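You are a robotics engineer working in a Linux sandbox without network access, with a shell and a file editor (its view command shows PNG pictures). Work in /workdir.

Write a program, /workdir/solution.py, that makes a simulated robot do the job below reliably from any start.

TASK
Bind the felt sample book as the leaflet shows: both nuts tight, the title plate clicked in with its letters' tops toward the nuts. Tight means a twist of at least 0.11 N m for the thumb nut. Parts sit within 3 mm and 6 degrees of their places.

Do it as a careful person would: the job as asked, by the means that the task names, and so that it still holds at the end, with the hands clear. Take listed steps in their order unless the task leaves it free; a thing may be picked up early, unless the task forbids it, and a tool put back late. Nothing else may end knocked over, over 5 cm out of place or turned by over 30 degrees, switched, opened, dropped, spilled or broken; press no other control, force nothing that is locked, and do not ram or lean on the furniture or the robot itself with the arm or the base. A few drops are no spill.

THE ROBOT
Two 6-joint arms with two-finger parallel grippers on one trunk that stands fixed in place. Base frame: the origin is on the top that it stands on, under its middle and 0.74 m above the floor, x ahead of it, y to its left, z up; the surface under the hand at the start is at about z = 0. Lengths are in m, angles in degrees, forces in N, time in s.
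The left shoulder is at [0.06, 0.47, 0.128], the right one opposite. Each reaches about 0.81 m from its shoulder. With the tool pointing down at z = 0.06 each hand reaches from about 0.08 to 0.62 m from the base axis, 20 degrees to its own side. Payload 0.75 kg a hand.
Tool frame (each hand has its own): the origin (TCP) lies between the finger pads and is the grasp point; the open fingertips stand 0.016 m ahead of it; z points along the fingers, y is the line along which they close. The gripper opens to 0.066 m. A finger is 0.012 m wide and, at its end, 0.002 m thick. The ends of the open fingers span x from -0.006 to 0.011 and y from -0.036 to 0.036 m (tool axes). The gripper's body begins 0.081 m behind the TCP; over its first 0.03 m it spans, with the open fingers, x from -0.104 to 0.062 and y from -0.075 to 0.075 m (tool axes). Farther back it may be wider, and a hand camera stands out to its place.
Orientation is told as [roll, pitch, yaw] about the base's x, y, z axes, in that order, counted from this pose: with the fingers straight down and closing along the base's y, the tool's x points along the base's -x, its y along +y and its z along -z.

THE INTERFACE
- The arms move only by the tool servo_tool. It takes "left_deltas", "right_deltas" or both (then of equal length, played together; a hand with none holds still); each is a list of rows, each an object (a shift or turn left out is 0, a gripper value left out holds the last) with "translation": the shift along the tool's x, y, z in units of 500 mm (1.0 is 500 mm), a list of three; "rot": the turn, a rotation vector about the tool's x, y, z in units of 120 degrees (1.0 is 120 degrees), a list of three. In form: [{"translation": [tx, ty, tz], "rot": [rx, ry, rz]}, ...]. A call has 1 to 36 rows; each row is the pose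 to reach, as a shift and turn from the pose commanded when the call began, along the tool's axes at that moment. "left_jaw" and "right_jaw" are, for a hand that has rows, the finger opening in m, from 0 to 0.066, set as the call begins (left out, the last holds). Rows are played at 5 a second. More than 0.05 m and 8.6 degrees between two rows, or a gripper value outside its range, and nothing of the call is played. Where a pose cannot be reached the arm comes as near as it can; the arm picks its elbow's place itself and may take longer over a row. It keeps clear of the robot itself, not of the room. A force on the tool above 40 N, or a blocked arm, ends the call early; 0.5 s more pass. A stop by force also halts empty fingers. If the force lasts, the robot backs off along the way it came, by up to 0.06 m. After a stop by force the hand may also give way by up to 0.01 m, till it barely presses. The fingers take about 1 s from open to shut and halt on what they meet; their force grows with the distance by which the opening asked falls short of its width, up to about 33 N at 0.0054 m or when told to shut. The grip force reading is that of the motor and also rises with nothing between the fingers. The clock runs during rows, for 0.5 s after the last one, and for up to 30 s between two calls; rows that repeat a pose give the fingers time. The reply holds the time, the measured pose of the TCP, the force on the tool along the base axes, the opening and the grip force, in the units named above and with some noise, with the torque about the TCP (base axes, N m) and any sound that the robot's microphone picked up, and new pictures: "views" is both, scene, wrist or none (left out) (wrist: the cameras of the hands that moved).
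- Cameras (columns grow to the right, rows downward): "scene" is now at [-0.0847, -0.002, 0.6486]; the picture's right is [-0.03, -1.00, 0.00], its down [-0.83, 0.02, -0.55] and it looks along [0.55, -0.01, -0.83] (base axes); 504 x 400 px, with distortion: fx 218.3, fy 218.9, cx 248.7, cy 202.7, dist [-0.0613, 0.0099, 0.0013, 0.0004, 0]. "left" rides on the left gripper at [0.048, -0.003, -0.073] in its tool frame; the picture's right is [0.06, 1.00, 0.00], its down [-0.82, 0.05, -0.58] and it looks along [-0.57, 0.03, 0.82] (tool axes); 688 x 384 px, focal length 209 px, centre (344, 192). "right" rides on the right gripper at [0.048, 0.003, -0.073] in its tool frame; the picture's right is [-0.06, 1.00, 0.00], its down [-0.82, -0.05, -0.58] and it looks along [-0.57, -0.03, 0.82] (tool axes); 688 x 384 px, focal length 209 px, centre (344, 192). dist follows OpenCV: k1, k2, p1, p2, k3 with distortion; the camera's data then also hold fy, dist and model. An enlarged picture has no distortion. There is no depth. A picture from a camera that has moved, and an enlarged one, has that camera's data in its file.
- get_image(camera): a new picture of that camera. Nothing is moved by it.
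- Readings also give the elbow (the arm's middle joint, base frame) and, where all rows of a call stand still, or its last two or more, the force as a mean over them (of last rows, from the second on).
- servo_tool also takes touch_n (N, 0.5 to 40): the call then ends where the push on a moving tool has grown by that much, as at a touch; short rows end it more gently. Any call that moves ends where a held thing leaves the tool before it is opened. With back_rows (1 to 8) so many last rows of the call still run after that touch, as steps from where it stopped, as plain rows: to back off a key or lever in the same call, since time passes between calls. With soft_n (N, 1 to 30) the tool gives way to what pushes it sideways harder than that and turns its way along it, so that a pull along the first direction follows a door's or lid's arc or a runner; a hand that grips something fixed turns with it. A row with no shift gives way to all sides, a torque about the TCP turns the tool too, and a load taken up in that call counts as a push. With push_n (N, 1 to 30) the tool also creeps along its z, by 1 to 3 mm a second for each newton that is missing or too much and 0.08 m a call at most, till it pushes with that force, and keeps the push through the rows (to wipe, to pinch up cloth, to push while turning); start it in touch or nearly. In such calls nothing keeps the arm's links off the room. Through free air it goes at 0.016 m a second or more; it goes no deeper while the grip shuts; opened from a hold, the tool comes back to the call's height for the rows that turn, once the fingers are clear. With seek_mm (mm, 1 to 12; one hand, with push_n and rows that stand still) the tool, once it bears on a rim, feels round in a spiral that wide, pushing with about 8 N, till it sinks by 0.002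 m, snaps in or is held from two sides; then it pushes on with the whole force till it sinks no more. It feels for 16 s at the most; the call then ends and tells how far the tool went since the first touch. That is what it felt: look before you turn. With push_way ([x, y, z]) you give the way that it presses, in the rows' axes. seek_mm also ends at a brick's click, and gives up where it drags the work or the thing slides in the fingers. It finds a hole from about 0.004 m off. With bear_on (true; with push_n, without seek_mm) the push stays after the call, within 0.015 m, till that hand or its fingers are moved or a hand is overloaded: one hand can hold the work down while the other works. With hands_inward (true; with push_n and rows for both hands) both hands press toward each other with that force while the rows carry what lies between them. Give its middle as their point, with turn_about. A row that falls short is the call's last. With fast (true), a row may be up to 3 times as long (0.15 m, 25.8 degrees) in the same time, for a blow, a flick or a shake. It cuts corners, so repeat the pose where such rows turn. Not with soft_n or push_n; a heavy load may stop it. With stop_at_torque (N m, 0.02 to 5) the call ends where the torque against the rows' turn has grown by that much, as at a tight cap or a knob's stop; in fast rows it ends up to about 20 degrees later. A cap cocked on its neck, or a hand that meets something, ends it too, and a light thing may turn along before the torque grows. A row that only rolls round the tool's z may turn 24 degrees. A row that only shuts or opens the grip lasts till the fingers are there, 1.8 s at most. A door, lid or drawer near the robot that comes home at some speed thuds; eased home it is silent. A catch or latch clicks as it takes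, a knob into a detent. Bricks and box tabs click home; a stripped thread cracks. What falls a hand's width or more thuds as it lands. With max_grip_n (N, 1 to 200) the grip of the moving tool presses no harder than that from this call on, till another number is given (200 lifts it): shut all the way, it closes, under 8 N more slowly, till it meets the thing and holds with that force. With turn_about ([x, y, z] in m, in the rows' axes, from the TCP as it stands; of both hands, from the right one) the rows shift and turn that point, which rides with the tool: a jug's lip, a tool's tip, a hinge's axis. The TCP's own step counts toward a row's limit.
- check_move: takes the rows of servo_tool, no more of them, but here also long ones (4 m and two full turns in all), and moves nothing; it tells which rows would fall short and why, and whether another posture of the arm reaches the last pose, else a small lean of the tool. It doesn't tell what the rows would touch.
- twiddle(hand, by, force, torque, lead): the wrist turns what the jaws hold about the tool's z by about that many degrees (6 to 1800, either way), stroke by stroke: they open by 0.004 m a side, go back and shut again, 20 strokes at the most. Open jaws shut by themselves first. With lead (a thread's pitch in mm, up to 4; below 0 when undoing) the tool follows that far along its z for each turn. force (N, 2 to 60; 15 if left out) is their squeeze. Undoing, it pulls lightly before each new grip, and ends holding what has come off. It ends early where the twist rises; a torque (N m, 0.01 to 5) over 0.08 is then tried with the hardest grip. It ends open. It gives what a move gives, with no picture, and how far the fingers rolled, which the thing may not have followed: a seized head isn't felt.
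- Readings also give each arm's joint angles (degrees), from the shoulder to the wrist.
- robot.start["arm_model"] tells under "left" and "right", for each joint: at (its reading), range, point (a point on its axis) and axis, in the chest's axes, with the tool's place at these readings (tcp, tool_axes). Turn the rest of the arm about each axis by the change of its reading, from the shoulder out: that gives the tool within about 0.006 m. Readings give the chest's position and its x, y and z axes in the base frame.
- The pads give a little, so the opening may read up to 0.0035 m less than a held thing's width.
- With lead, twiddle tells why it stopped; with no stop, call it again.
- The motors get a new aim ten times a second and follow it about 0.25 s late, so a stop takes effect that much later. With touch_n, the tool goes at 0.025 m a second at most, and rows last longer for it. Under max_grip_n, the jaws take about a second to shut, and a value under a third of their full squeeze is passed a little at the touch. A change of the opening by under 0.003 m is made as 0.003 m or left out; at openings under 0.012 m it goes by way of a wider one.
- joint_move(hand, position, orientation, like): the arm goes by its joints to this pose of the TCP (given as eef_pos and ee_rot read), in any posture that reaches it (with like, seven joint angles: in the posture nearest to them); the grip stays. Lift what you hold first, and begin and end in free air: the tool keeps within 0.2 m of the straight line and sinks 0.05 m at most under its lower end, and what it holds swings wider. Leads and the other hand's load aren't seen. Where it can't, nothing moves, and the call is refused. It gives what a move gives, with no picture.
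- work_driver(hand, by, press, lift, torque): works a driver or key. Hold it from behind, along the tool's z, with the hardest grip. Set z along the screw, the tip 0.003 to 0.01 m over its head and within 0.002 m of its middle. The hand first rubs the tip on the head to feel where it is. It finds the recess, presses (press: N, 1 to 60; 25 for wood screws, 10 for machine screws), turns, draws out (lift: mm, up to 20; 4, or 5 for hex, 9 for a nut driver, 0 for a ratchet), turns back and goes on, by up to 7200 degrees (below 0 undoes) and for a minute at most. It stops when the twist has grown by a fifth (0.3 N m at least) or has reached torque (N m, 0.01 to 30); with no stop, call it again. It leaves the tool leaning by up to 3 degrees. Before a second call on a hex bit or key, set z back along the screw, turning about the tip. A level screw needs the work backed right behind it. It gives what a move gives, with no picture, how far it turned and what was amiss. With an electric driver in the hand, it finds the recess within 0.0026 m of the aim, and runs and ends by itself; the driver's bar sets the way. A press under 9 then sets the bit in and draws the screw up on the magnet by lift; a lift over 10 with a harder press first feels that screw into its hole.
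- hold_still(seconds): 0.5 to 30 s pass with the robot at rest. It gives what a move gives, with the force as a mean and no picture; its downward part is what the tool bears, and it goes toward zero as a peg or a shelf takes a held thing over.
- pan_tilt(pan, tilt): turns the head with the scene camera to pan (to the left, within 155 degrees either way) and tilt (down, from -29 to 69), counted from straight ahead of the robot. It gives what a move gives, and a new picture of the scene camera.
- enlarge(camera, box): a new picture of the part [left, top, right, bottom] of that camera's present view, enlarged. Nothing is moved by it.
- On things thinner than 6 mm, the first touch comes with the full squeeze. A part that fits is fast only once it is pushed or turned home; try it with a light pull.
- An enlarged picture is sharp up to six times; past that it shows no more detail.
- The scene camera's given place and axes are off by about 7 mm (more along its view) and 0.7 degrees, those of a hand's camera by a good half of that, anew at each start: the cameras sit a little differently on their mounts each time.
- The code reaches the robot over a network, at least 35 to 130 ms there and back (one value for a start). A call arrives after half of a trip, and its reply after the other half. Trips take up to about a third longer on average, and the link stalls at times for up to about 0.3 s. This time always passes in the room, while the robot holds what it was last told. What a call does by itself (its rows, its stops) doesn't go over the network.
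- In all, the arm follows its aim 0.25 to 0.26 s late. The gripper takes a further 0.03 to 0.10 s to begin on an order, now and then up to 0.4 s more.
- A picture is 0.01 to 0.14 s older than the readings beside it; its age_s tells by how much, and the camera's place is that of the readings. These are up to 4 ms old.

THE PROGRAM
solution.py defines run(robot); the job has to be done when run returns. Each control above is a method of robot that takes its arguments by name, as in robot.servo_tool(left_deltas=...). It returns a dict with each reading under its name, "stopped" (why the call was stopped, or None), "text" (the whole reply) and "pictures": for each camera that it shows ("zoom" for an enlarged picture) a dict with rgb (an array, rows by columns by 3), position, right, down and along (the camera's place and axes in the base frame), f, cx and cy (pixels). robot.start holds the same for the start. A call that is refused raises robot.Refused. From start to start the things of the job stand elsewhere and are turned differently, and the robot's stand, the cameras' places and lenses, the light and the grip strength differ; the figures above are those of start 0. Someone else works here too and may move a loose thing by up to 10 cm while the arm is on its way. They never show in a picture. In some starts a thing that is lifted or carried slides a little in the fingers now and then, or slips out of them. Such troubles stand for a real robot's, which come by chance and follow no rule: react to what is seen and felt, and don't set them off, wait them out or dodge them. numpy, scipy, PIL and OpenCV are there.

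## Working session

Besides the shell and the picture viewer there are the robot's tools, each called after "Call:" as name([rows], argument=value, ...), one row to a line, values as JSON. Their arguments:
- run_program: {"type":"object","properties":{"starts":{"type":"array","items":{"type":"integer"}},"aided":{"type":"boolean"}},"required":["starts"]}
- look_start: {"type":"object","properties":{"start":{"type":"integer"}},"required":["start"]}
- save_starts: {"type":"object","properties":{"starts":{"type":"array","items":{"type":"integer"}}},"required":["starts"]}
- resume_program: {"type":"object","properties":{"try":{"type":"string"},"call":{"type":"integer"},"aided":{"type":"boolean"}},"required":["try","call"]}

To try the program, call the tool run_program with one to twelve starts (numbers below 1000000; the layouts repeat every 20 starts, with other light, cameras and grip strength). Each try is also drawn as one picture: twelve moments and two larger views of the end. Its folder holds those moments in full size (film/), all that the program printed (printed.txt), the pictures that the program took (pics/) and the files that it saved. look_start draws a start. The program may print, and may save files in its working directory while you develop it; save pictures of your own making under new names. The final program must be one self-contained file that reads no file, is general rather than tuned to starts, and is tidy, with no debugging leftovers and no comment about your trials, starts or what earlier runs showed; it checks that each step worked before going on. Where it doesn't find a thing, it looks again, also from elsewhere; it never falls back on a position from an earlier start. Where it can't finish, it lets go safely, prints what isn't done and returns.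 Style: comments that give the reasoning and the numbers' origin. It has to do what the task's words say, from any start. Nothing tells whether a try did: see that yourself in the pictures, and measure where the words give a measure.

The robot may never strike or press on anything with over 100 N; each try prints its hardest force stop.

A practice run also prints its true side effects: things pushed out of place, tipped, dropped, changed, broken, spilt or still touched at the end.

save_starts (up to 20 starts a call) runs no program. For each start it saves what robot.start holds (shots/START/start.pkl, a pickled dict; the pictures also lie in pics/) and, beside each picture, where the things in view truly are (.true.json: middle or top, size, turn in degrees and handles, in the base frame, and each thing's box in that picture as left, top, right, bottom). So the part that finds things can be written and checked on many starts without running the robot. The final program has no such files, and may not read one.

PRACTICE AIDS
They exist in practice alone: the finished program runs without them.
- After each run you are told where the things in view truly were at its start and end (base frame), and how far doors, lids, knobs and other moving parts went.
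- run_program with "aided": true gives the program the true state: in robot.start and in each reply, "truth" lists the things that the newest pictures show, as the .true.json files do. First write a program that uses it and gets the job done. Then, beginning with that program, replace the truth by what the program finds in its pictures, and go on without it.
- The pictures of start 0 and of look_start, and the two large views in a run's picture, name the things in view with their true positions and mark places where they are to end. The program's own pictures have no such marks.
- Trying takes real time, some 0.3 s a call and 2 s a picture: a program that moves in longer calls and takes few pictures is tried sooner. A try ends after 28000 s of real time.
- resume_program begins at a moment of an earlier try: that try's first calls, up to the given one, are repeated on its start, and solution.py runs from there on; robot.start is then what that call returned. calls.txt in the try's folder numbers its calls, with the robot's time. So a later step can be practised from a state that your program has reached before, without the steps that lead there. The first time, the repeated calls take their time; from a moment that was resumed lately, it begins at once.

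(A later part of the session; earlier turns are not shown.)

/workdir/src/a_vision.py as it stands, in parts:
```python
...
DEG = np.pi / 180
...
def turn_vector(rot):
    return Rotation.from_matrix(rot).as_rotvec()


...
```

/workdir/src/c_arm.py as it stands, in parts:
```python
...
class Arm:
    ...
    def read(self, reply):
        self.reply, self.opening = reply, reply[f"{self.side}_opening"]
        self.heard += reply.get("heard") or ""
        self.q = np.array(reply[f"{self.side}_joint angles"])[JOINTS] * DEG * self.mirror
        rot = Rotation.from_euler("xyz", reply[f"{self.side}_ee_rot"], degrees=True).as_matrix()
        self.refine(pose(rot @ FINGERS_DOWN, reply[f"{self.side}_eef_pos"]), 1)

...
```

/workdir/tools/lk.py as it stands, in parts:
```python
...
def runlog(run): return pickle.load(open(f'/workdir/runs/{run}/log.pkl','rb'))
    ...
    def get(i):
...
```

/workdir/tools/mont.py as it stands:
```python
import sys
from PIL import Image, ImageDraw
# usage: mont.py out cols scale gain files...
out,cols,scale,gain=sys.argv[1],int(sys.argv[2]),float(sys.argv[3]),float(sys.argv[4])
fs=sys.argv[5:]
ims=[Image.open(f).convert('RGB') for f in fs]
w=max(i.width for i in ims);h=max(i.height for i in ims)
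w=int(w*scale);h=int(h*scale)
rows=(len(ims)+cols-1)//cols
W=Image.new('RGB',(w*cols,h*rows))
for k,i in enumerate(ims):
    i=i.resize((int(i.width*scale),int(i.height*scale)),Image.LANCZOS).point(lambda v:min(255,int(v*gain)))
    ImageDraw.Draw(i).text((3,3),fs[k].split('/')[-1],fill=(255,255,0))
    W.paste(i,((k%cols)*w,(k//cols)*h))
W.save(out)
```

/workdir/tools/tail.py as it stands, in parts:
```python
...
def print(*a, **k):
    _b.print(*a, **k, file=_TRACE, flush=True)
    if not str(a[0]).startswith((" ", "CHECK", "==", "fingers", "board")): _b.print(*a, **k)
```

```bash
cd /workdir; sed -n '/== thumb nut/,$p' runs/049_start112/trace.txt | cut -c1-220 | head -130
```

```text
== thumb nut
  look 55 call 351 right blur 1.8 met 0.94 of 252 back cover:0/0 thumb nut:50/50 thumb nut:0/0
  shut 0.0165 [   2.3    -2.12    6.   1000.  ]
  look 56 call 364 right blur 1.7 met 0.91 of 444 back cover:26/32 thumb nut:65/86 thumb nut:0/0
   back moved [ 0.65  0.55 -0.05  0.09 -0.06  0.42] grip [-0.18 -0.3  -0.3   0.21 -0.68  0.12]
   beside [ 5.79  8.61  5.65  0.24 -0.33 -0.53] [-0.8, -1.3, -2.2]
   aligned [-0.13  0.17  2.72 -0.01 -0.02  1.47] [-0.4, 0.3, -1.1]
   engaged [-0.72 -0.3  -3.27 -0.7   0.61  4.71] [2.0, 1.3, -1.0]
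  look 57 call 368 right blur 1.2 met 0.91 of 361 back cover:25/26 thumb nut:63/89 thumb nut:0/0
   back moved [-0.09  0.2  -0.05  0.05 -0.04  0.01] grip [ 0.03 -0.13 -0.52  0.27 -1.47 -0.09]
   seen [-0.86 -0.86 -2.74  0.38 -0.38  4.78] [2.0, 1.3, -1.0]
  look 58 call 371 right blur 1.2 met 0.91 of 441 back cover:21/22 thumb nut:77/93 thumb nut:0/0
  lies True 0.80 [-0.34 -0.17  0.9   0.55 -0.68  0.03]
CHECKPOINT 371 nut on
  look 59 call 373 right blur 1.1 met 0.97 of 408 back cover:36/41 thumb nut:44/47 thumb nut:0/0
  look 60 call 376 right blur 0.5 met 0.97 of 440 back cover:11/11 thumb nut:38/42 thumb nut:0/0
  look 61 call 379 right blur 0.5 met 0.87 of 415 back cover:9/42 thumb nut:36/48 thumb nut:0/0
  look 62 call 382 right blur 0.4 met 0.96 of 480 back cover:0/0 thumb nut:28/37 thumb nut:24/24
   friction [-0.01  0.    0.04 -0.03 -0.02  0.02] [-0.77 -0.31  0.04  0.12  0.03 -0.  ]
  look 63 call 384 right blur 0.4 met 0.98 of 396 back cover:37/41 thumb nut:44/46 thumb nut:0/0
   stroke nut -4.7 miss [ 0.15 -1.35 -0.03] went [ 0.15 -0.57 -0.58] 0.0156 [0.04 0.02 0.04 0.02 0.03 0.02 0.01 0.02 0.03]
  look 64 call 399 right blur 0.5 met 0.94 of 304 back cover:43/46 thumb nut:50/58 thumb nut:0/0
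   stroke nut -5.3 miss [-0.17  1.28  0.64] went [ 0.49  0.   -0.7 ] 0.0156 [-0.02  0.04  0.06  0.07  0.03  0.04  0.01  0.01  0.03  0.02  0.    0.02]
  look 65 call 416 right blur 0.4 met 0.93 of 312 back cover:44/47 thumb nut:47/55 thumb nut:0/0
   stroke nut -5.9 miss [-0.02  0.97 -0.32] went [ 0.74  0.06 -0.69] 0.0169 [ 0.04  0.01  0.05  0.03  0.04 -0.    0.01  0.04  0.01]
  look 66 call 430 right blur 0.3 met 0.93 of 326 back cover:42/47 thumb nut:44/51 thumb nut:0/0
   stroke nut -6.4 miss [-0.76 -1.2  -2.08] went [-0.12 -0.62 -0.57] 0.0167 [ 0.03  0.04 -0.01  0.04  0.01  0.01 -0.02  0.01  0.07]
  look 67 call 444 right blur 0.3 met 0.92 of 373 back cover:43/49 thumb nut:45/53 thumb nut:0/0
   stroke nut -6.9 miss [ 0.06  0.71 -1.98] went [ 0.89 -0.23 -0.71] 0.0167 [ 0.06  0.01  0.05  0.04  0.03 -0.01 -0.    0.04  0.02]
  look 68 call 458 right blur 0.3 met 0.92 of 368 back cover:45/48 thumb nut:46/53 thumb nut:0/0
   stroke nut -7.6 miss [ 0.12  0.14 -0.66] went [ 0.73 -0.47 -0.78] 0.0165 [ 0.01  0.01  0.01  0.04 -0.02  0.04  0.01  0.05  0.  ]
  look 69 call 472 right blur 0.3 met 0.92 of 366 back cover:40/44 thumb nut:43/52 thumb nut:0/0
   stroke nut -8.3 miss [-0.08  0.13 -2.16] went [ 0.13  0.35 -0.78] 0.0165 [0.02 0.02 0.05 0.03 0.   0.03 0.01 0.01 0.01]
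  look 70 call 486 right blur 0.3 met 0.91 of 368 back cover:44/46 thumb nut:45/55 thumb nut:0/0
   stroke nut -8.8 miss [ 0.5   0.31 -1.25] went [ 1.4  -0.12 -0.47] 0.0158 [ 0.03  0.06  0.01 -0.03  0.02  0.07  0.1   0.05  0.06  0.08  0.11  0.09  0.18]
  look 71 call 504 right blur 0.3 met 0.93 of 333 back cover:44/45 thumb nut:45/53 thumb nut:0/0
   dry [-2.17 -0.67 -2.09]
  look 72 call 508 right blur 0.3 met 0.91 of 357 back cover:45/48 thumb nut:49/61 thumb nut:0/0
   stroke nut -9.2 miss [ 0.08 -0.87  0.03] went [-0.11  0.28 -0.16] 0.0158 [0.14 0.13 0.18]
  look 73 call 516 right blur 0.3 met 0.91 of 351 back cover:49/51 thumb nut:47/59 thumb nut:0/0
   stroke nut -9.2 miss [ 0.58  0.12 -0.16] went [-0.22  1.28 -0.41] 0.0158 [ 0.09 -0.04  0.21]
  look 74 call 524 right blur 0.5 met 0.97 of 330 back cover:36/37 thumb nut:46/49 thumb nut:0/0
CHECKPOINT 524 thumb nut
== thumb nut
  look 75 call 527 left blur 1.1 met 0.89 of 337 back cover:14/14 thumb nut:1/11 thumb nut:45/53
  shut 0.0158 [   2.54   -2.63    4.15 1000.  ]
  look 76 call 533 left blur 1.3 met 0.91 of 432 back cover:25/36 thumb nut:0/0 thumb nut:58/73
   back moved [ 0.48  0.37 -0.    0.05  0.   -0.03] grip [-0.37  0.06  0.13  0.26 -2.37 -0.02]
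   beside [  5.68 -11.86   5.84  -2.11  -0.98   0.14] [1.0, 0.8, -1.4]
   aligned [ 0.07 -0.32  1.46  0.13 -0.5   4.88] [-1.8, 4.0, -4.6]
   engaged [ 0.18 -0.92  1.61  0.27 -0.29  3.62] [-0.7, 1.3, -1.6]
   engaged [ 0.47 -2.   -1.1   0.21 -0.39  4.46] [-1.2, 2.2, 1.8]
   engaged [ 0.6  -2.12 -1.15  0.33 -0.71  7.41] [0.2, -0.5, 3.9]
  look 77 call 544 left blur 1.0 met 0.51 of 426 back cover:15/38 thumb nut:0/0 thumb nut:44/70
   back moved [-0.11  1.28 -0.   -0.    0.    0.63] grip [ 0.22 -0.06 -0.53  0.36 -0.48  0.04]
   beside [  4.53 -10.88   5.09  -0.29   0.27  -0.58] [-2.9, 6.2, -3.1]
   aligned [ 0.18  0.19  1.36  0.38 -0.93  6.88] [-0.4, 1.7, -3.6]
   engaged [ 0.24  0.74  0.4   0.52 -0.61  3.04] [-0.4, -0.2, -0.3]
   engaged [ 0.39  0.86  0.22  0.46 -0.34 -0.83] [4.2, -6.4, 1.3]
   engaged [ 0.61  0.98  0.12  0.4  -0.17 -4.73] [3.2, -5.4, 0.4]
  look 78 call 564 left blur 0.8 met 0.49 of 429 back cover:15/36 thumb nut:0/0 thumb nut:44/71
   back moved [ 0.25  0.   -0.   -0.    0.    0.13] grip [-0.17  0.2  -0.17 -0.5  -1.01 -0.01]
   beside [  5.19 -10.65   6.    -0.49  -0.66  -0.2 ] [2.4, -4.2, -1.4]
   aligned [ 0.01 -0.32  2.51  0.41 -0.93  5.81] [-1.5, 2.5, -2.8]
   engaged [ 0.22  0.59  0.65  0.66 -0.62  3.94] [-1.1, 0.5, -1.3]
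   engaged [ 1.1  -0.01 -0.14  0.49 -0.36  0.02] [1.4, -3.2, 0.6]
   engaged [ 1.43  0.06 -0.38  0.45 -0.07 -0.33] [0.4, 0.1, 4.6]
  look 79 call 577 left blur 0.8 met 0.49 of 424 back cover:15/38 thumb nut:0/0 thumb nut:44/71
   back moved [-0.07  0.03  0.    0.   -0.   -0.04] grip [ 0.09  0.04 -0.42 -0.35 -0.54  0.07]
   beside [  5.4  -10.96   5.06  -0.14  -0.52  -0.3 ] [0.7, -1.3, -2.4]
   aligned [ 0.27 -0.25  3.12  0.34 -0.6   3.14] [0.1, -0.8, -2.3]
   engaged [ 0.2   0.72  0.03  0.28 -0.44  0.47] [-0.1, 0.7, -1.1]
   engaged [ 0.14  1.14  1.39  0.46  0.01 -3.49] [-3.4, 6.7, -4.5]
   engaged [ 1.33 -0.77 -0.8   0.11  0.31 -6.93] [2.9, -4.9, 5.0]
  look 80 call 602 left blur 0.7 met 0.50 of 447 back cover:15/38 thumb nut:0/0 thumb nut:48/71
   back moved [ 0.24  0.02 -0.    0.    0.01  0.1 ] grip [-0.31  0.04  0.18  0.   -0.65 -0.05]
   beside [ 6.15 -9.63  6.05 -0.47 -0.16 -0.07] [-3.6, 6.5, -3.9]
   aligned [-0.27  0.33  1.86  0.04  0.05 -0.18] [3.2, -5.5, -1.7]
   engaged [ 0.3  -0.79 -1.71  0.07  0.11  0.09] [-4.1, 5.4, -3.6]
   engaged [ 0.57 -1.58 -2.93  0.24 -0.09  1.48] [4.7, -6.3, 3.6]
  look 81 call 606 left blur 0.9 met 0.54 of 365 back cover:17/34 thumb nut:0/0 thumb nut:43/76
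   back moved [-0.16  0.08 -0.   -0.   -0.   -0.07] grip [-0.07  0.02 -0.66  0.03 -2.49 -0.07]
   seen [ 0.27 -2.25 -1.83 -1.89 -1.4   1.61] [4.7, -6.3, 3.6]
  look 82 call 609 left blur 1.1 met 0.51 of 429 back cover:15/35 thumb nut:0/0 thumb nut:39/66
   back moved [ 0.18 -0.17 -0.   -0.    0.   -0.06] grip [-0.27  0.06  0.18 -0.25 -0.7   0.02]
   beside [  5.96 -10.6    7.91  -0.7   -0.73   0.  ] [-1.2, 3.3, -1.8]
   aligned [-0.36 -0.19  3.18  0.49 -0.61  3.24] [0.2, 0.3, -2.9]
   engaged [ 0.47 -0.57  0.01  0.91 -0.79  4.85] [-2.5, 3.7, -1.2]
   engaged [ 0.77 -0.19 -1.97  0.82 -0.57  3.98] [-4.4, 6.6, -1.6]
   engaged [ 0.89 -0.17 -1.98  0.84 -0.44  1.89] [0.4, 0.9, -0.9]
thumb nut: it does not go on
  STOPPED 637 servo_tool stopped in row 3 (left hand): the force on the tool passed its limit at 42 N (the readings are from after the stop); the commanded pose is now the measured one
thumb nut: stopped in row 3 (left hand): the force on the tool passed its limit at 42 N (the readings are from after the stop); the commanded pose is now the measured one
  look 83 call 656 left blur 0.9 met 0.52 of 355 back cover:0/19 thumb nut:0/36
  candidate [498.65 -80.77  20.  ] 7.422503
  look 84 call 659 right blur 2.9 met 0.76 of 302 back cover:0/0 thumb nut:0/0
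  ways [(-39, 59), (-40, 69), (-45, 128), (-46, 79), (-47, 83), (-49, 102), (-51, 60), (-52, 84)] [458.96 -65.03  29.24]
  look 85 call 661 right blur 2.9 met 0.50 of 305 back cover:0/0 thumb nut:0/0
  ways [(-2, 63), (-10, 179), (-10, 81), (-11, 0), (-11, 77), (-11, 140), (-11, 137), (-12, 54)] [532.41  55.28   8.13]
  look 86 call 663 right blur 2.9 met 0.51 of 247 back cover:0/0 thumb nut:0/0
  ways [(12, 179), (7, 121), (5, 80), (5, 141), (5, 137), (4, 84), (1, 127), (0, 126)] [461.04  57.08  26.04]
  look 87 call 665 right blur 2.7 met 0.51 of 250 back cover:0/0 thumb nut:0/0
  ways [(-3, 125), (-13, 77), (-17, 71), (-18, 74), (-19, 131), (-20, 130), (-22, 130), (-22, 131)] [545.13 -26.5   30.36]
  candidate [468.65  21.23  20.  ] 7.217016
  look 88 call 668 left blur 2.6 met 0.72 of 268 back cover:0/0 thumb nut:0/0
  ways [(-33, 62), (-41, 134), (-44, 81), (-45, 76), (-49, 131), (-51, 86), (-51, 82), (-52, 93)] [452.49  27.09  18.63]
  look 89 call 670 left blur 3.0 met 0.54 of 303 back cover:0/0 thumb nut:0/0
  ways [(-6, 124), (-7, 88), (-7, 84), (-7, 126), (-8, 65), (-9, 152), (-10, 90), (-12, 58)] [499.33  -9.73  27.16]
  look 90 call 672 left blur 3.4 met 0.25 of 310 back cover:0/0 thumb nut:0/0
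  ways [(-1, 128), (-11, 77), (-12, 80), (-12, 97), (-12, 131), (-13, 129), (-15, 92), (-15, 127)] [525.97  57.88  27.15]
  look 91 call 674 left blur 3.2 met 0.55 of 251 back cover:0/10 thumb nut:0/0
  ways [(-11, 48), (-18, 125), (-19, 132), (-19, 141), (-21, 45), (-23, 93), (-24, 125), (-25, 100)] [433.28  -8.52  17.58]
  candidate [492.65 -67.27  20.  ] 3.116114
  look 92 call 677 right blur 2.8 met 0.64 of 311 back cover:0/0 thumb nut:0/0
  ways [(10, 80), (0, 83), (-7, 131), (-8, 90), (-10, 79), (-10, 85), (-11, 75), (-11, 47)] [491.89   4.37  22.06]
  look 93 call 679 right blur 2.8 met 0.49 of 310 back cover:0/0 thumb nut:0/0
  ways [(1, 56), (-3, 58), (-3, 123), (-4, 57), (-6, 88), (-6, 136), (-10, 65), (-10, 132)] [532.66  44.81  11.37]
  look 94 call 681 right blur 2.9 met 0.60 of 243 back cover:0/0 thumb nut:0/0
  ways [(11, 88), (11, 86), (8, 50), (7, 85), (4, 80), (4, 134), (2, 137), (1, 179)] [459.92  47.57  22.05]
  look 95 call 683 right blur 2.7 met 0.39 of 264 back cover:0/0 thumb nut:0/0
  ways [(-8, 128), (-14, 76), (-15, 72), (-15, 132), (-16, 55), (-19, 70), (-19, 75), (-19, 132)] [545.94 -30.51  30.53]
  look 96 call 686 left blur 0.9 met 0.55 of 314 back cover:0/17 thumb nut:0/48
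  candidate [461.25  12.75  20.  ] 5.4545145
  look 97 call 688 left blur 2.7 met 0.66 of 261 back cover:0/0 thumb nut:0/0
  ways [(-28, 98), (-31, 84), (-34, 80), (-41, 88), (-42, 54), (-47, 137), (-48, 55), (-54, 96)] [478.33  32.28  21.78]
  look 98 call 690 left blur 3.0 met 0.48 of 283 back cover:0/0 thumb nut:0/0
  ways [(-6, 129), (-7, 47), (-8, 179), (-8, 89), (-8, 57), (-9, 37), (-9, 131), (-10, 126)] [497.22  -9.24  27.16]
  look 99 call 692 left blur 3.1 met 0.25 of 310 back cover:0/0 thumb nut:0/0
  ways [(-7, 96), (-10, 78), (-11, 77), (-12, 131), (-14, 97), (-15, 127), (-16, 46), (-17, 83)] [531.02  57.7   13.28]
  look 100 call 694 left blur 3.0 met 0.54 of 253 back cover:0/10 thumb nut:0/0
```

```bash
cd /workdir; python tools/mont.py pics/m.png 3 0.62 1 runs/049_start112/look0{73,74,75,76,77,82}.jpg
```

```text
(no output)
```

View /workdir/pics/m.png

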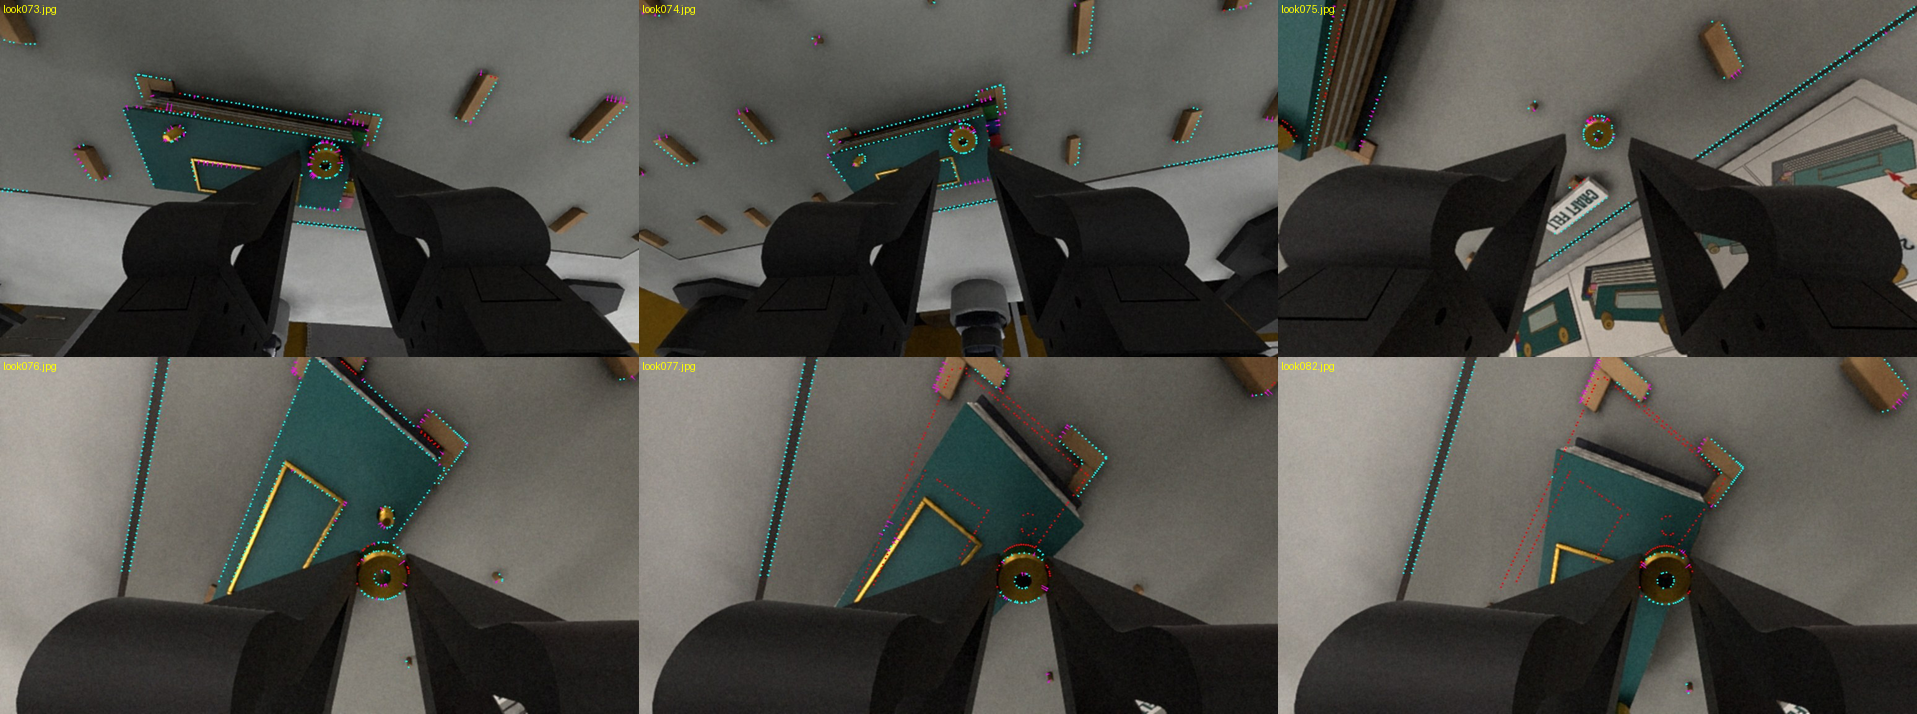

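```bash
cd /workdir; python - <<'E'
import glob,re,os
for d in sorted(glob.glob('runs/04[0-9]*')+glob.glob('runs/03[5-9]*')):
    f=d+'/trace.txt' if os.path.exists(d+'/trace.txt') else d+'/printed.txt'
    t=open(f).read()
    for part in t.split('== ')[1:]:
        if part.startswith('thumb nut'):
            rows=[]
            for l in part.split('\n'):
                m=re.match(r' +(aligned|engaged|seen) \[(.*?)\]',l)
                if m:
                    v=[float(x) for x in m.group(2).split()]
                    rows.append(f'{m.group(1)[0]}({np_hyp:.1f},{v[2]:.1f})' if (np_hyp:=(v[0]**2+v[1]**2)**.5)>=0 else '')
                if 'nut on' in l: break
            if rows: print(d[5:],' '.join(rows[:14]))
E
```

```text
035_start23 a(0.4,2.5) e(0.3,-3.7) s(1.2,-3.6)
035_start23 a(0.1,3.2) e(1.1,-3.4) s(1.8,-2.9)
035_start25 a(0.5,2.8) e(0.7,-1.8) e(0.2,-3.9) s(0.9,-4.0)
035_start25 a(0.4,2.2) e(0.3,-3.4) s(0.3,-3.7)
035_start28 a(0.3,2.2) e(0.7,-3.1) s(1.7,-3.5)
035_start28 a(0.5,2.6) e(0.4,-1.4) e(0.5,-2.5) s(0.5,-2.9)
035_start31 a(0.5,4.8) e(0.2,-4.0) s(0.2,-4.3)
036_start27 a(0.3,2.4) e(0.7,-1.1) e(0.8,-1.4) e(0.7,-1.6) a(0.1,2.5) e(0.4,-3.8) s(0.8,-3.1)
036_start27 a(0.4,3.7) e(1.8,0.6) e(1.4,-5.1) s(0.3,-4.6)
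036_start28 a(0.9,3.3) e(1.2,-3.4) s(0.6,-3.4)
036_start28 a(0.4,2.2) e(1.9,-3.5) s(1.3,-2.9)
036_start32 a(0.5,2.8) e(0.8,-3.5) s(0.5,-2.9)
036_start32 a(0.0,2.4) e(0.9,-4.0) s(0.4,-3.3)
038_start33 a(0.2,3.3) e(0.9,-3.5) s(0.6,-3.0)
046_start14 a(0.2,3.0) e(0.5,-1.9) e(0.4,-1.9) e(0.4,-1.8) a(0.3,3.2) e(1.0,-2.9) s(0.8,-2.7)
046_start14 a(0.2,3.1) e(0.7,-3.1) s(0.3,-2.8)
046_start17 a(1.8,2.7) e(1.0,-1.8) e(1.2,-4.3) s(1.5,-3.2)
046_start17 a(2.7,2.6) e(2.9,0.3) e(2.3,-0.1) e(2.6,-0.1) a(0.2,2.1) e(1.5,-4.5) s(1.1,-2.8)
046_start18 a(0.2,2.6) e(1.1,-3.6) s(0.8,-2.9)
046_start18 a(0.3,1.6) e(0.3,-1.4) e(0.9,-2.1) e(0.7,-1.9) a(0.6,2.4) e(0.7,-1.1) e(0.5,-3.0) s(1.4,-2.1)
046_start19 a(0.3,2.8) e(0.9,-4.4) s(0.4,-3.5)
046_start19 a(0.2,3.0) e(1.6,-2.2) e(1.1,-2.1) e(1.1,-1.8) a(0.1,2.2) e(1.6,-2.0) e(2.0,-2.9) s(1.4,-2.9)
046_start41 a(0.2,3.1) e(0.8,-3.0) s(0.8,-3.0)
046_start41 a(0.3,1.4) e(1.0,-4.2) s(0.6,-3.5)
046_start42 a(0.4,2.4) e(0.4,-3.4) s(0.9,-3.2)
046_start42 a(0.4,2.8) e(0.4,-0.6) e(0.7,-3.0) s(0.4,-3.2)
046_start43 a(0.1,1.4) e(0.3,-0.6) e(1.0,-3.1) s(0.9,-2.5)
046_start43 a(0.4,3.1) e(0.9,-4.1) s(1.2,-3.0)
046_start70 a(0.2,3.3) e(0.2,-3.9) s(0.8,-3.2)
046_start70 a(0.3,2.8) e(1.6,-2.6) s(0.7,-2.9)
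048_start70 a(0.2,2.9) e(1.4,-3.0) s(0.3,-3.2)
049_start104 a(0.4,2.0) e(0.2,-3.5) s(1.2,-3.1)
049_start104 a(0.2,1.4) e(1.8,-4.7) s(1.0,-4.2)
049_start105 a(0.4,2.4) e(0.5,-2.8) s(0.4,-2.9)
049_start105 a(0.7,2.9) e(0.6,-2.8) s(0.7,-2.4)
049_start106 a(0.3,3.4) e(0.4,-2.8) s(0.5,-2.5)
049_start107 a(0.3,3.2) e(1.2,-3.5) s(0.5,-3.0)
049_start107 a(0.4,3.0) e(0.4,-1.8) e(1.8,-4.8) s(0.7,-3.9)
049_start108 a(0.3,3.5) e(1.2,-3.3) s(0.6,-2.9)
049_start108 a(0.3,1.6) e(0.5,-3.3) s(1.4,-2.4)
049_start109 a(0.0,2.3) e(0.7,-2.9) s(0.6,-2.7)
049_start109 a(0.2,2.2) e(0.9,-4.4) s(0.5,-4.3)
049_start110 a(0.2,3.5) e(1.3,-1.8) e(0.6,-4.5) s(0.5,-3.4)
049_start111 a(0.1,1.3) e(0.7,-4.0) s(0.8,-3.4)
049_start111 a(0.4,3.6) e(0.8,-4.0) s(0.7,-3.4)
049_start112 a(0.2,2.7) e(0.8,-3.3) s(1.2,-2.7)
049_start112 a(0.3,1.5) e(0.9,1.6) e(2.1,-1.1) e(2.2,-1.1) a(0.3,1.4) e(0.8,0.4) e(0.9,0.2) e(1.2,0.1) a(0.3,2.5) e(0.6,0.7) e(1.1,-0.1) e(1.4,-0.4) a(0.4,3.1) e(0.7,0.0)
049_start119 a(0.1,3.0) e(1.8,-3.2) s(1.1,-2.3)
049_start119 a(0.2,1.3) e(1.7,-2.7) s(1.2,-1.6) a(0.4,2.9) e(0.7,-2.7) s(0.5,-2.8)
```

```bash
cd /workdir; grep -h "stroke" runs/049_start*/trace.txt runs/046*/trace.txt | grep -E "0\.(1[3-9]|[2-9][0-9]?)[] ].*$" | awk -F'went' '{print $2}' | grep -E "\] 0\.01[0-9]+ \[.*0\.(1[2-9]|[2-9])" | cut -c1-150 | head -120
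```

```text
 [-0.82  1.98 -0.35] 0.0156 [0.02 0.06 0.07 0.14 0.22]
 [-1.45 -1.95 -0.56] 0.0157 [0.15 0.03 0.18]
 [-0.84 -0.45  0.11] 0.0156 [0.12 0.1  0.01 0.24]
 [ 1.44 -0.07 -1.7 ] 0.0156 [ 0.03 -0.04  0.04 -0.05  0.05  0.01  0.02  0.06  0.15]
 [-0.19 -0.01  0.41] 0.0157 [0.14 0.26]
 [ 0.83 -0.07 -0.31] 0.0158 [0.01 0.31]
 [ 0.05  0.07 -0.76] 0.0156 [0.07 0.17 0.2 ]
 [-0.01  0.   -0.31] 0.0159 [0.21]
 [ 1.09  0.29 -1.  ] 0.0156 [0.03 0.01 0.04 0.01 0.05 0.05 0.14 0.13 0.13 0.2 ]
 [ 0.11  0.09 -0.2 ] 0.0156 [0.23]
 [ 0.25  0.44 -0.28] 0.0156 [0.22]
 [ 0.96 -0.48 -0.54] 0.0157 [-0.02  0.02  0.04  0.03 -0.03  0.05  0.05  0.09  0.08  0.14  0.15  0.14]
 [ 1.92  2.62 -0.65] 0.0156 [ 0.02 -0.    0.02  0.02  0.07  0.15]
 [ 0.07 -0.03 -0.11] 0.0164 [0.15 0.23]
 [ 0.09  0.22 -0.1 ] 0.0156 [0.24]
 [ 0.51 -0.59 -0.48] 0.0156 [0.04 0.06 0.03 0.01 0.01 0.04 0.02 0.09 0.07 0.1  0.15 0.22]
 [ 0.19 -0.08 -0.11] 0.0158 [0.19]
 [-0.6   0.03 -0.13] 0.016 [0.17 0.21]
 [-0.72 -0.4  -0.4 ] 0.0156 [0.07 0.18]
 [-0.01 -0.   -0.1 ] 0.0156 [0.24]
 [ 0.71  0.11 -0.89] 0.0167 [0.02 0.03 0.04 0.04 0.04 0.02 0.   0.05 0.23]
 [-0.11  0.19 -0.1 ] 0.0167 [0.25]
 [-0.09  0.12 -0.01] 0.0163 [0.28]
 [-0.01 -0.09 -0.1 ] 0.0167 [0.15 0.24]
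 [-0.1   0.11  0.  ] 0.0156 [0.21]
 [ 0.53 -0.04 -0.39] 0.0168 [0.12 0.14 0.19]
 [ 0.5   0.29 -0.11] 0.0158 [0.25]
 [-0.52  0.57 -1.51] 0.0167 [ 0.08  0.12  0.07  0.1   0.1   0.06  0.05  0.08  0.1   0.07  0.07  0.08  0.07  0.06  0.07  0.09  0.06  0.07  0.01  0.05  
 [-1.93  2.54 -0.4 ] 0.0157 [0.02 0.11 0.07 0.13 0.05 0.03 0.1 ]
 [ 0.45 -0.29 -1.01] 0.0157 [0.04 0.05 0.01 0.04 0.09 0.06 0.03 0.06 0.06 0.03 0.04 0.2 ]
 [-1.15 -0.17 -0.7 ] 0.0157 [ 0.14 -0.02  0.13  0.21]
 [-0.03 -0.03  0.  ] 0.0167 [0.2]
 [ 0.44 -0.41 -0.13] 0.0168 [-0.    0.05  0.04  0.06  0.01  0.06  0.08  0.11  0.16  0.17]
 [ 0.01 -0.11 -0.01] 0.0165 [0.18]
 [0.11 0.03 0.01] 0.0159 [0.22]
 [ 0.4   0.62 -0.89] 0.0156 [0.03 0.   0.03 0.02 0.08 0.14 0.19]
 [-0.83 -0.53 -0.61] 0.0156 [-0.02  0.19]
 [-0.45  0.08 -0.1 ] 0.0159 [0.28]
 [ 1.4  -0.12 -0.47] 0.0158 [ 0.03  0.06  0.01 -0.03  0.02  0.07  0.1   0.05  0.06  0.08  0.11  0.09  0.18]
 [-0.11  0.28 -0.16] 0.0158 [0.14 0.13 0.18]
 [-0.22  1.28 -0.41] 0.0158 [ 0.09 -0.04  0.21]
 [-0.31  0.11 -0.2 ] 0.0166 [0.08 0.13 0.16 0.2 ]
 [-0.82  0.09 -0.3 ] 0.0157 [0.05 0.3 ]
 [ 1.1  -0.53 -0.69] 0.0166 [-0.01  0.02  0.01 -0.01  0.01 -0.01 -0.01  0.09  0.14  0.2 ]
 [-0.56  2.44  0.3 ] 0.0157 [0.04 0.26]
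 [-0.36  0.18  0.  ] 0.0163 [0.29]grep: runs/046*/trace.txt: No such file or directory
```

```bash
cd /workdir; python tools/mont.py pics/m.png 3 0.62 1 runs/049_start106/look0{78,79,80,81,83,85}.jpg; grep -n "nest\|catches\|STOP\|back moved" runs/049_start111/trace.txt | cut -c1-150 | head -70
```

```text
20:   back moved [ 0.02  0.09 -0.   -0.    0.   -0.03] grip [ 0.52 -0.2  -0.05 -0.21 -0.16  0.27]
27:   back moved [ 0.02 -0.29 -0.    0.01  0.   -0.01] grip [-0.02 -0.01  0.03  0.01  0.02 -0.01]
30:   back moved [-0.36  0.31 -0.   -0.01  0.02 -0.02] grip [ 0.05 -0.03 -0.11 -0.16  0.04  0.03]
35:   back moved [ 0.12  0.01  0.   -0.    0.   -0.05] grip [-0.18 -0.03  0.17  0.09 -0.08 -0.04]
46:   back moved [ 0.11 -0.1   0.07 -0.    0.04  0.01] grip [ 0.91 -0.31 -0.4   0.18  0.16  0.21]
51:   back moved [-0.3   0.33 -0.   -0.01  0.01  0.01] grip [-0.04  0.01  0.09  0.97 -0.29 -0.29]
63:   back moved [ 0.11 -0.11 -0.   -0.    0.    0.11] grip [-0.69  0.2   1.24  1.08  2.    0.07]
68:   back moved [ 0.07  0.03 -0.   -0.01  0.   -0.05] grip [-0.    0.   -0.02 -0.06 -0.04 -0.01]
79:   back moved [-0.1   0.18  0.07  0.03  0.04 -0.12] grip [ 0.69 -0.2  -0.09  0.59 -0.05 -0.42]
84:   back moved [ 0.3   0.04 -0.02 -0.01 -0.01 -0.01] grip [-0.   -0.02 -0.57 -0.77  0.43  0.09]
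90:   back moved [-0.17 -0.44  0.01  0.01 -0.    0.13] grip [-0.08 -0.64 -3.68 -0.71  3.29 -0.21]
95:   back moved [ 0.51  0.17 -0.02  0.    0.01 -0.06] grip [ 0.16 -0.18 -0.84 -0.2   2.66  0.02]
100:   back moved [ 0.29  0.06 -0.01  0.    0.01  0.01] grip [ 0.34 -0.29 -1.73 -0.2   3.11 -0.03]
105:   back moved [ 0.87  0.24  0.   -0.03  0.04  0.07] grip [ 0.37  0.37  2.07  0.48  3.82 -0.21]
110:   back moved [-0.58 -0.52  0.01  0.01  0.01  0.03] grip [ 0.12  0.24  0.67 -0.67  1.38  0.42]
115:   back moved [ 0.21 -0.19  0.02  0.02 -0.   -0.14] grip [ 0.07 -0.18 -0.66  0.15  0.32  0.14]
120:   back moved [ 0.17 -0.45  0.04  0.03 -0.01 -0.08] grip [ 0.19  0.06 -0.02 -0.13  1.17 -0.04]
125:   back moved [-0.12  0.    0.03  0.01  0.02 -0.27] grip [ 0.29 -0.   -0.46 -0.48  2.95 -0.11]
130:   back moved [-0.27 -0.07 -0.01 -0.01 -0.03  1.04] grip [ 0.37 -0.13 -0.67 -0.15  1.16  0.08]
135:   back moved [ 0.43  0.12 -0.02 -0.03 -0.01 -0.64] grip [ 0.32  0.18 -0.11  0.48 -0.07  0.19]
136:spacer 2: it catches on the posts
146:   back moved [-0.6   1.24  0.1   0.    0.07  0.13] grip [1.1  0.16 0.35 0.63 0.05 0.16]
151:   back moved [ 0.46 -0.42 -0.01  0.01  0.01 -0.13] grip [-0.04  0.04  0.13  0.27 -0.22  0.17]
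162:   back moved [-0.32  0.29 -0.   -0.01 -0.    0.02] grip [ 0.81  0.03 -0.04 -0.57  0.04  0.08]
167:   back moved [ 0.11 -0.22 -0.    0.01  0.   -0.1 ] grip [-0.1   0.03 -0.03  0.2  -0.17 -0.07]
177:  STOPPED 339 servo_tool stopped in row 5 (left hand): the held thing left the tool; the commanded pose is now the measured one
186:   back moved [ 0.5   0.38  0.   -0.    0.02 -0.03] grip [ 1.02  0.28 -0.13  0.68 -0.07 -0.14]
191:   back moved [ 0.06 -0.1  -0.01 -0.    0.   -0.05] grip [-0.01  0.02  0.02  0.5  -0.01 -0.12]
203:   back moved [-0.05  0.12 -0.   -0.   -0.   -0.11] grip [-0.52  0.15 -0.25  0.32 -0.   -0.13]
208:   back moved [ 0.02 -0.27 -0.    0.   -0.    0.02] grip [-0.1  -0.   -0.05  0.06 -0.24 -0.02]
219:   back moved [ 0.21  0.24 -0.02  0.   -0.01 -0.05] grip [-0.71  0.11 -0.36 -0.   -0.01 -0.21]
224:   back moved [ 0.05  0.12 -0.02 -0.01 -0.02  0.1 ] grip [-0.44  0.1  -0.87  0.15  1.14  0.11]
236:   back moved [-0.28 -0.21  0.    0.01  0.01 -0.07] grip [ 0.95  0.23 -0.27 -0.26  0.18 -0.2 ]
241:   back moved [ 0.44 -0.11 -0.    0.01  0.01 -0.07] grip [ 0.07  0.01  0.07  0.16 -0.12 -0.02]
252:   back moved [ 0.11  0.05 -0.02  0.01 -0.02 -0.04] grip [-0.84 -0.05  0.13 -0.06 -0.05  0.01]
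257:   back moved [ 0.13  0.13 -0.01 -0.   -0.03  0.07] grip [-0.06 -0.01 -0.21  0.25  0.26  0.1 ]
268:   back moved [-0.12  0.1   0.   -0.01  0.01  0.18] grip [-0.3  -0.02 -0.04  0.73  0.29 -0.47]
273:   back moved [ 0.31 -0.18 -0.   -0.    0.    0.06] grip [ 0.09 -0.01  0.08 -0.22 -0.05  0.09]
285:   back moved [ 0.63 -0.74 -0.03 -0.01 -0.05  0.52] grip [-0.52  0.01  0.22 -0.05 -0.85  0.04]
290:   back moved [ 0.54 -0.22 -0.05  0.03 -0.02 -0.38] grip [-0.09 -0.2  -0.41  0.78 -1.3  -0.  ]
326:   back moved [ 0.34 -0.22 -0.01  0.01 -0.   -0.11] grip [-1.02 -0.23  0.77 -0.06 -1.44  0.03]
331:   back moved [ 0.78 -0.37  0.01  0.01  0.01  0.1 ] grip [-1.22  0.04 -0.48 -0.1  -1.26 -0.04]
371:   back moved [-0.59  0.65  0.04 -0.09  0.01 -0.15] grip [ 1.19 -0.13  0.13 -0.15  0.7   0.11]
376:   back moved [ 0.27  0.01  0.04 -0.07  0.02  0.49] grip [ 0.35  0.27 -0.55 -0.51  0.16 -0.55]
```

View /workdir/pics/m.png

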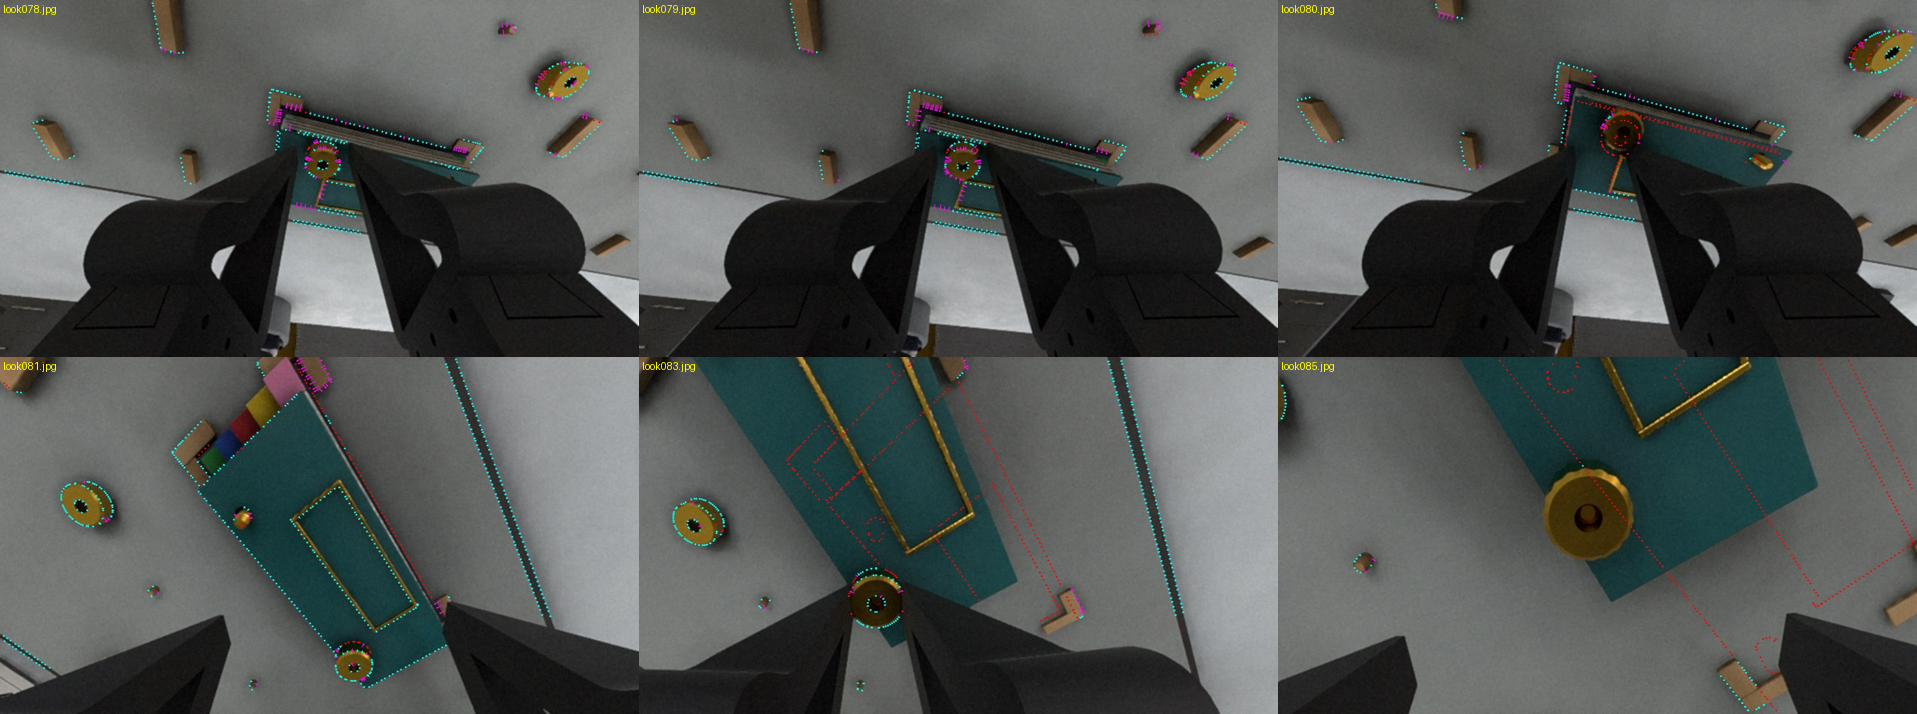

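```bash
cd /workdir; cat > /tmp/t.py <<'E'
exec(open('/workdir/tools/lk.py').read())
np.set_printoptions(suppress=True,precision=2,linewidth=200)
L=runlog('049_start106')
for i in range(470,512):
    n,k,r=L['log'][i]
    if 'right_eef_pos' in r: print(i+1,n,len(k.get('right_deltas',[])),k.get('right_jaw'),r['clock'],np.array(r['right_eef_pos'])*1000,r['right_ee_rot'],r['right_opening'],r['right_force'],r['right_torque'],r['right_joint angles'][-1],r.get('heard'))
    else: print(i+1,n)
for i in (78,79,80,81,82):
    l=L['looks'][i]; print(i,l['tool'][:3,3]*1000, turn_vector(l['things']['back cover'][:3,:3])/DEG, l['things']['back cover'][:3,3]*1000,[t[:3,3]*1000 for t in l['nuts']], turn_vector(l['things']['front cover'][:3,:3])/DEG, l['things']['front cover'][:3,3]*1000)
E
python /tmp/t.py
```

```text
471 servo_tool 12 None 611.9 [326.9 -20.9  65.1] [4.6, 2.7, -163.0] 0.0273 [-0.8, -0.6, 1.3] [-0.02, 0.0, 0.04] -134.6 None
472 get_image
473 servo_tool 1 0.0 613.5 [326.9 -20.8  65.1] [4.6, 2.7, -162.8] 0.0157 [-1.0, -1.9, 0.4] [-0.01, 0.03, 0.01] -134.8 None
474 servo_tool 1 None 614.2 [326.9 -20.7  65. ] [4.2, 3.3, -170.0] 0.0157 [0.2, 1.9, 7.2] [-0.11, 0.06, 0.03] -127.6 None
475 servo_tool 2 None 615.2 [327.1 -20.4  64.8] [1.5, 4.8, 156.6] 0.0157 [1.3, 2.8, 9.1] [-0.16, 0.01, 0.03] -94.4 None
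476 servo_tool 2 None 616.2 [327.4 -20.5  64.9] [-1.4, 4.9, 123.4] 0.0157 [-0.9, -2.3, 5.8] [-0.02, 0.15, 0.01] -61.3 None
477 servo_tool 2 None 617.2 [327.6 -20.5  64.8] [-3.9, 3.4, 90.7] 0.0157 [1.1, 0.2, 6.7] [-0.17, 0.1, 0.01] -28.7 None
478 servo_tool 2 None 618.1 [327.9 -20.5  64.7] [-5.1, 0.7, 57.7] 0.0157 [-3.1, -5.6, 3.9] [0.08, -0.17, 0.02] 4.4 None
479 servo_tool 2 None 619.1 [328.1 -20.7  64.6] [-4.7, -2.2, 24.8] 0.0157 [-0.2, -0.7, 5.6] [-0.05, -0.01, 0.05] 37.4 None
480 servo_tool 2 None 620.0 [328.1 -20.9  64.6] [-2.9, -4.4, -8.2] 0.0157 [-1.7, -5.0, 4.2] [0.09, -0.18, 0.06] 70.4 None
481 servo_tool 2 None 621.0 [328.  -21.1  64.4] [0.0, -5.2, -41.4] 0.0157 [0.3, -0.5, 6.7] [-0.11, 0.04, 0.04] 103.5 None
482 servo_tool 2 None 622.1 [327.8 -21.1  64.4] [2.8, -4.5, -74.5] 0.0157 [-0.5, -0.6, 6.0] [-0.04, -0.08, 0.0] 136.6 None
483 servo_tool 1 None 622.9 [327.8 -21.1  64.3] [2.8, -4.5, -74.7] 0.0157 [2.1, 3.4, 4.4] [-0.14, 0.07, 0.01] 136.7 None
484 servo_tool 1 0.027 623.8 [326.7 -20.5  64.1] [2.9, -4.4, -74.6] 0.0266 [1.7, 5.2, 1.2] [-0.15, 0.06, -0.03] 136.8 None
485 servo_tool 12 None 626.8 [326.6 -20.5  62.9] [4.4, 2.7, -162.9] 0.0266 [0.6, 1.3, 1.5] [-0.11, 0.0, 0.02] -134.7 None
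486 get_image
487 servo_tool 1 0.0 628.4 [326.9 -20.4  62.9] [4.4, 2.7, -162.6] 0.0157 [-0.5, -0.8, 0.9] [0.07, -0.02, -0.01] -135.0 None
488 servo_tool 1 None 629.1 [326.9 -20.5  62.9] [4.2, 3.1, -170.1] 0.0157 [-2.9, -6.4, 3.7] [0.27, -0.04, 0.01] -127.6 None
489 servo_tool 2 None 630.0 [326.9 -20.3  62.8] [1.7, 4.9, 156.9] 0.0157 [1.2, 2.2, 6.9] [-0.26, 0.11, 0.0] -94.6 None
490 servo_tool 2 None 631.0 [327.1 -20.1  62.8] [-1.3, 5.0, 123.6] 0.0157 [-0.3, -2.0, 3.3] [-0.09, -0.02, 0.04] -61.4 None
491 servo_tool 2 None 632.0 [327.5 -19.8  62.8] [-3.8, 3.6, 90.7] 0.0157 [0.0, -0.4, 2.7] [-0.13, 0.04, 0.02] -28.6 None
492 servo_tool 2 None 632.9 [327.9 -19.9  62.8] [-5.2, 0.9, 57.7] 0.0157 [-1.8, -3.1, 1.6] [0.09, -0.13, -0.01] 4.5 None
493 servo_tool 2 None 633.9 [327.8 -20.3  62.5] [-4.9, -2.0, 24.9] 0.0157 [0.4, -1.2, 4.2] [0.03, -0.08, 0.06] 37.3 None
494 servo_tool 2 None 634.9 [327.9 -20.7  62.4] [-3.1, -4.3, -8.2] 0.0157 [1.2, -1.0, 5.1] [0.1, -0.11, 0.07] 70.4 None
495 servo_tool 2 None 635.8 [328.  -20.8  62.5] [-0.3, -5.3, -41.1] 0.0157 [1.7, 3.4, 7.8] [-0.09, 0.06, 0.09] 103.2 None
496 servo_tool 1 None 636.6 [328.  -20.8  62.4] [0.4, -5.3, -48.7] 0.0157 [1.1, 1.2, 7.3] [-0.09, 0.0, 0.08] 110.8 None
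497 servo_tool 1 None 637.3 [328.  -20.8  62.4] [1.1, -5.2, -56.9] 0.0157 [-0.1, -1.7, 5.6] [-0.06, 0.01, 0.14] 119.0 None
498 servo_tool 1 None 638.1 [328.  -20.8  62.5] [1.8, -5.0, -64.8] 0.0157 [-2.2, -4.9, 3.5] [0.09, -0.11, 0.17] 126.8 None
499 servo_tool 1 None 638.8 [327.9 -20.8  62.4] [2.5, -4.7, -72.3] 0.0157 [1.9, 3.2, 7.1] [-0.17, 0.03, 0.13] 134.3 None
500 servo_tool 1 None 639.6 [328.  -20.7  62.4] [2.5, -4.7, -72.9] 0.0157 [-0.5, -3.1, 0.6] [0.22, -0.09, 0.15] 134.9 None
501 servo_tool 1 0.027 640.5 [327.8 -20.6  62.4] [2.6, -4.7, -73.9] 0.0266 [-0.8, -1.7, -0.6] [0.12, -0.07, -0.01] 135.9 None
502 servo_tool 12 None 643.5 [312.2 -15.8  62.7] [4.7, 1.5, -163.0] 0.0269 [-7.2, -5.7, 8.1] [0.06, 0.03, -0.21] -133.5 None
503 get_image
504 servo_tool 2 None 644.9 [312.5 -15.7  62.8] [4.6, 1.5, -162.6] 0.0269 [-3.5, 0.1, 7.0] [-0.26, 0.18, -0.2] -133.9 None
505 servo_tool 2 0.0359 646.0 [310.7 -12.1  63. ] [4.1, 1.9, -161.7] 0.036 [-3.2, 2.8, 4.4] [-0.2, 0.18, -0.12] -134.5 None
506 servo_tool 6 None 647.8 [313.1 -13.2  93.3] [4.2, 2.1, -162.2] 0.036 [2.2, 4.2, 0.7] [-0.06, 0.12, -0.06] -134.5 None
507 servo_tool 23 0.066 653.0 [313.2 -60.5 114.9] [-5.2, 1.0, 57.3] 0.0661 [2.7, 6.6, 1.4] [-0.08, 0.09, -0.03] 3.9 None
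508 enlarge
509 servo_tool 5 0.032 655.0 [331.4 -17.4  94.7] [-5.3, 0.9, 57.6] 0.0318 [3.2, 4.4, 0.7] [-0.09, 0.16, -0.01] 3.8 None
510 get_image
511 servo_tool 5 None 657.0 [331.3 -17.4  72.7] [-5.2, 1.1, 58.0] 0.0318 [0.9, 1.9, -0.7] [-0.02, 0.09, -0.05] 3.7 None
512 servo_tool 3 None 658.1 [331. -17.  67.] [-5.0, 0.7, 58.1] 0.0318 [1.6, 1.1, 0.8] [0.09, -0.09, 0.06] 3.7 None
78 [327.34 -24.78  50.64] [ 0.05 -0.08 -0.06] [327.25 -64.42  12.17] [array([327.31, -24.42,  45.23]), array([ 392.55, -148.68,   12.65])] [ 0.07 -0.77  0.28] [327.05 -64.74  42.09]
79 [326.94 -24.1   48.35] [ 0.05 -0.1  -0.05] [327.38 -64.21  12.17] [array([327.39, -24.19,  44.47]), array([ 392.67, -148.58,   12.6 ])] [ 0.06 -0.82  0.27] [327.16 -64.58  42.09]
80 [312.03 -19.72  48.34] [ 0.06 -0.1   0.04] [328.47 -64.2   12.18] [array([328.4 , -24.31,  44.37]), array([ 392.48, -148.59,   12.57])] [0.04 0.01 0.  ] [328.32 -64.28  42.34]
81 [312.48 -63.99 100.52] [-0.03  0.    0.31] [328.47 -64.05  12.  ] [array([328.5 , -24.08,  46.69]), array([ 392.25, -149.12,   12.58])] [-0.19  0.1   0.45] [328.8  -64.14  42.06]
82 [331.45 -21.21  80.58] [-0.03 -0.    0.31] [328.47 -64.15  11.99] [array([328.61, -23.92,  46.82]), array([ 392.15, -149.19,   12.57])] [-0.21  0.09  0.45] [328.79 -64.29  41.99]
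```

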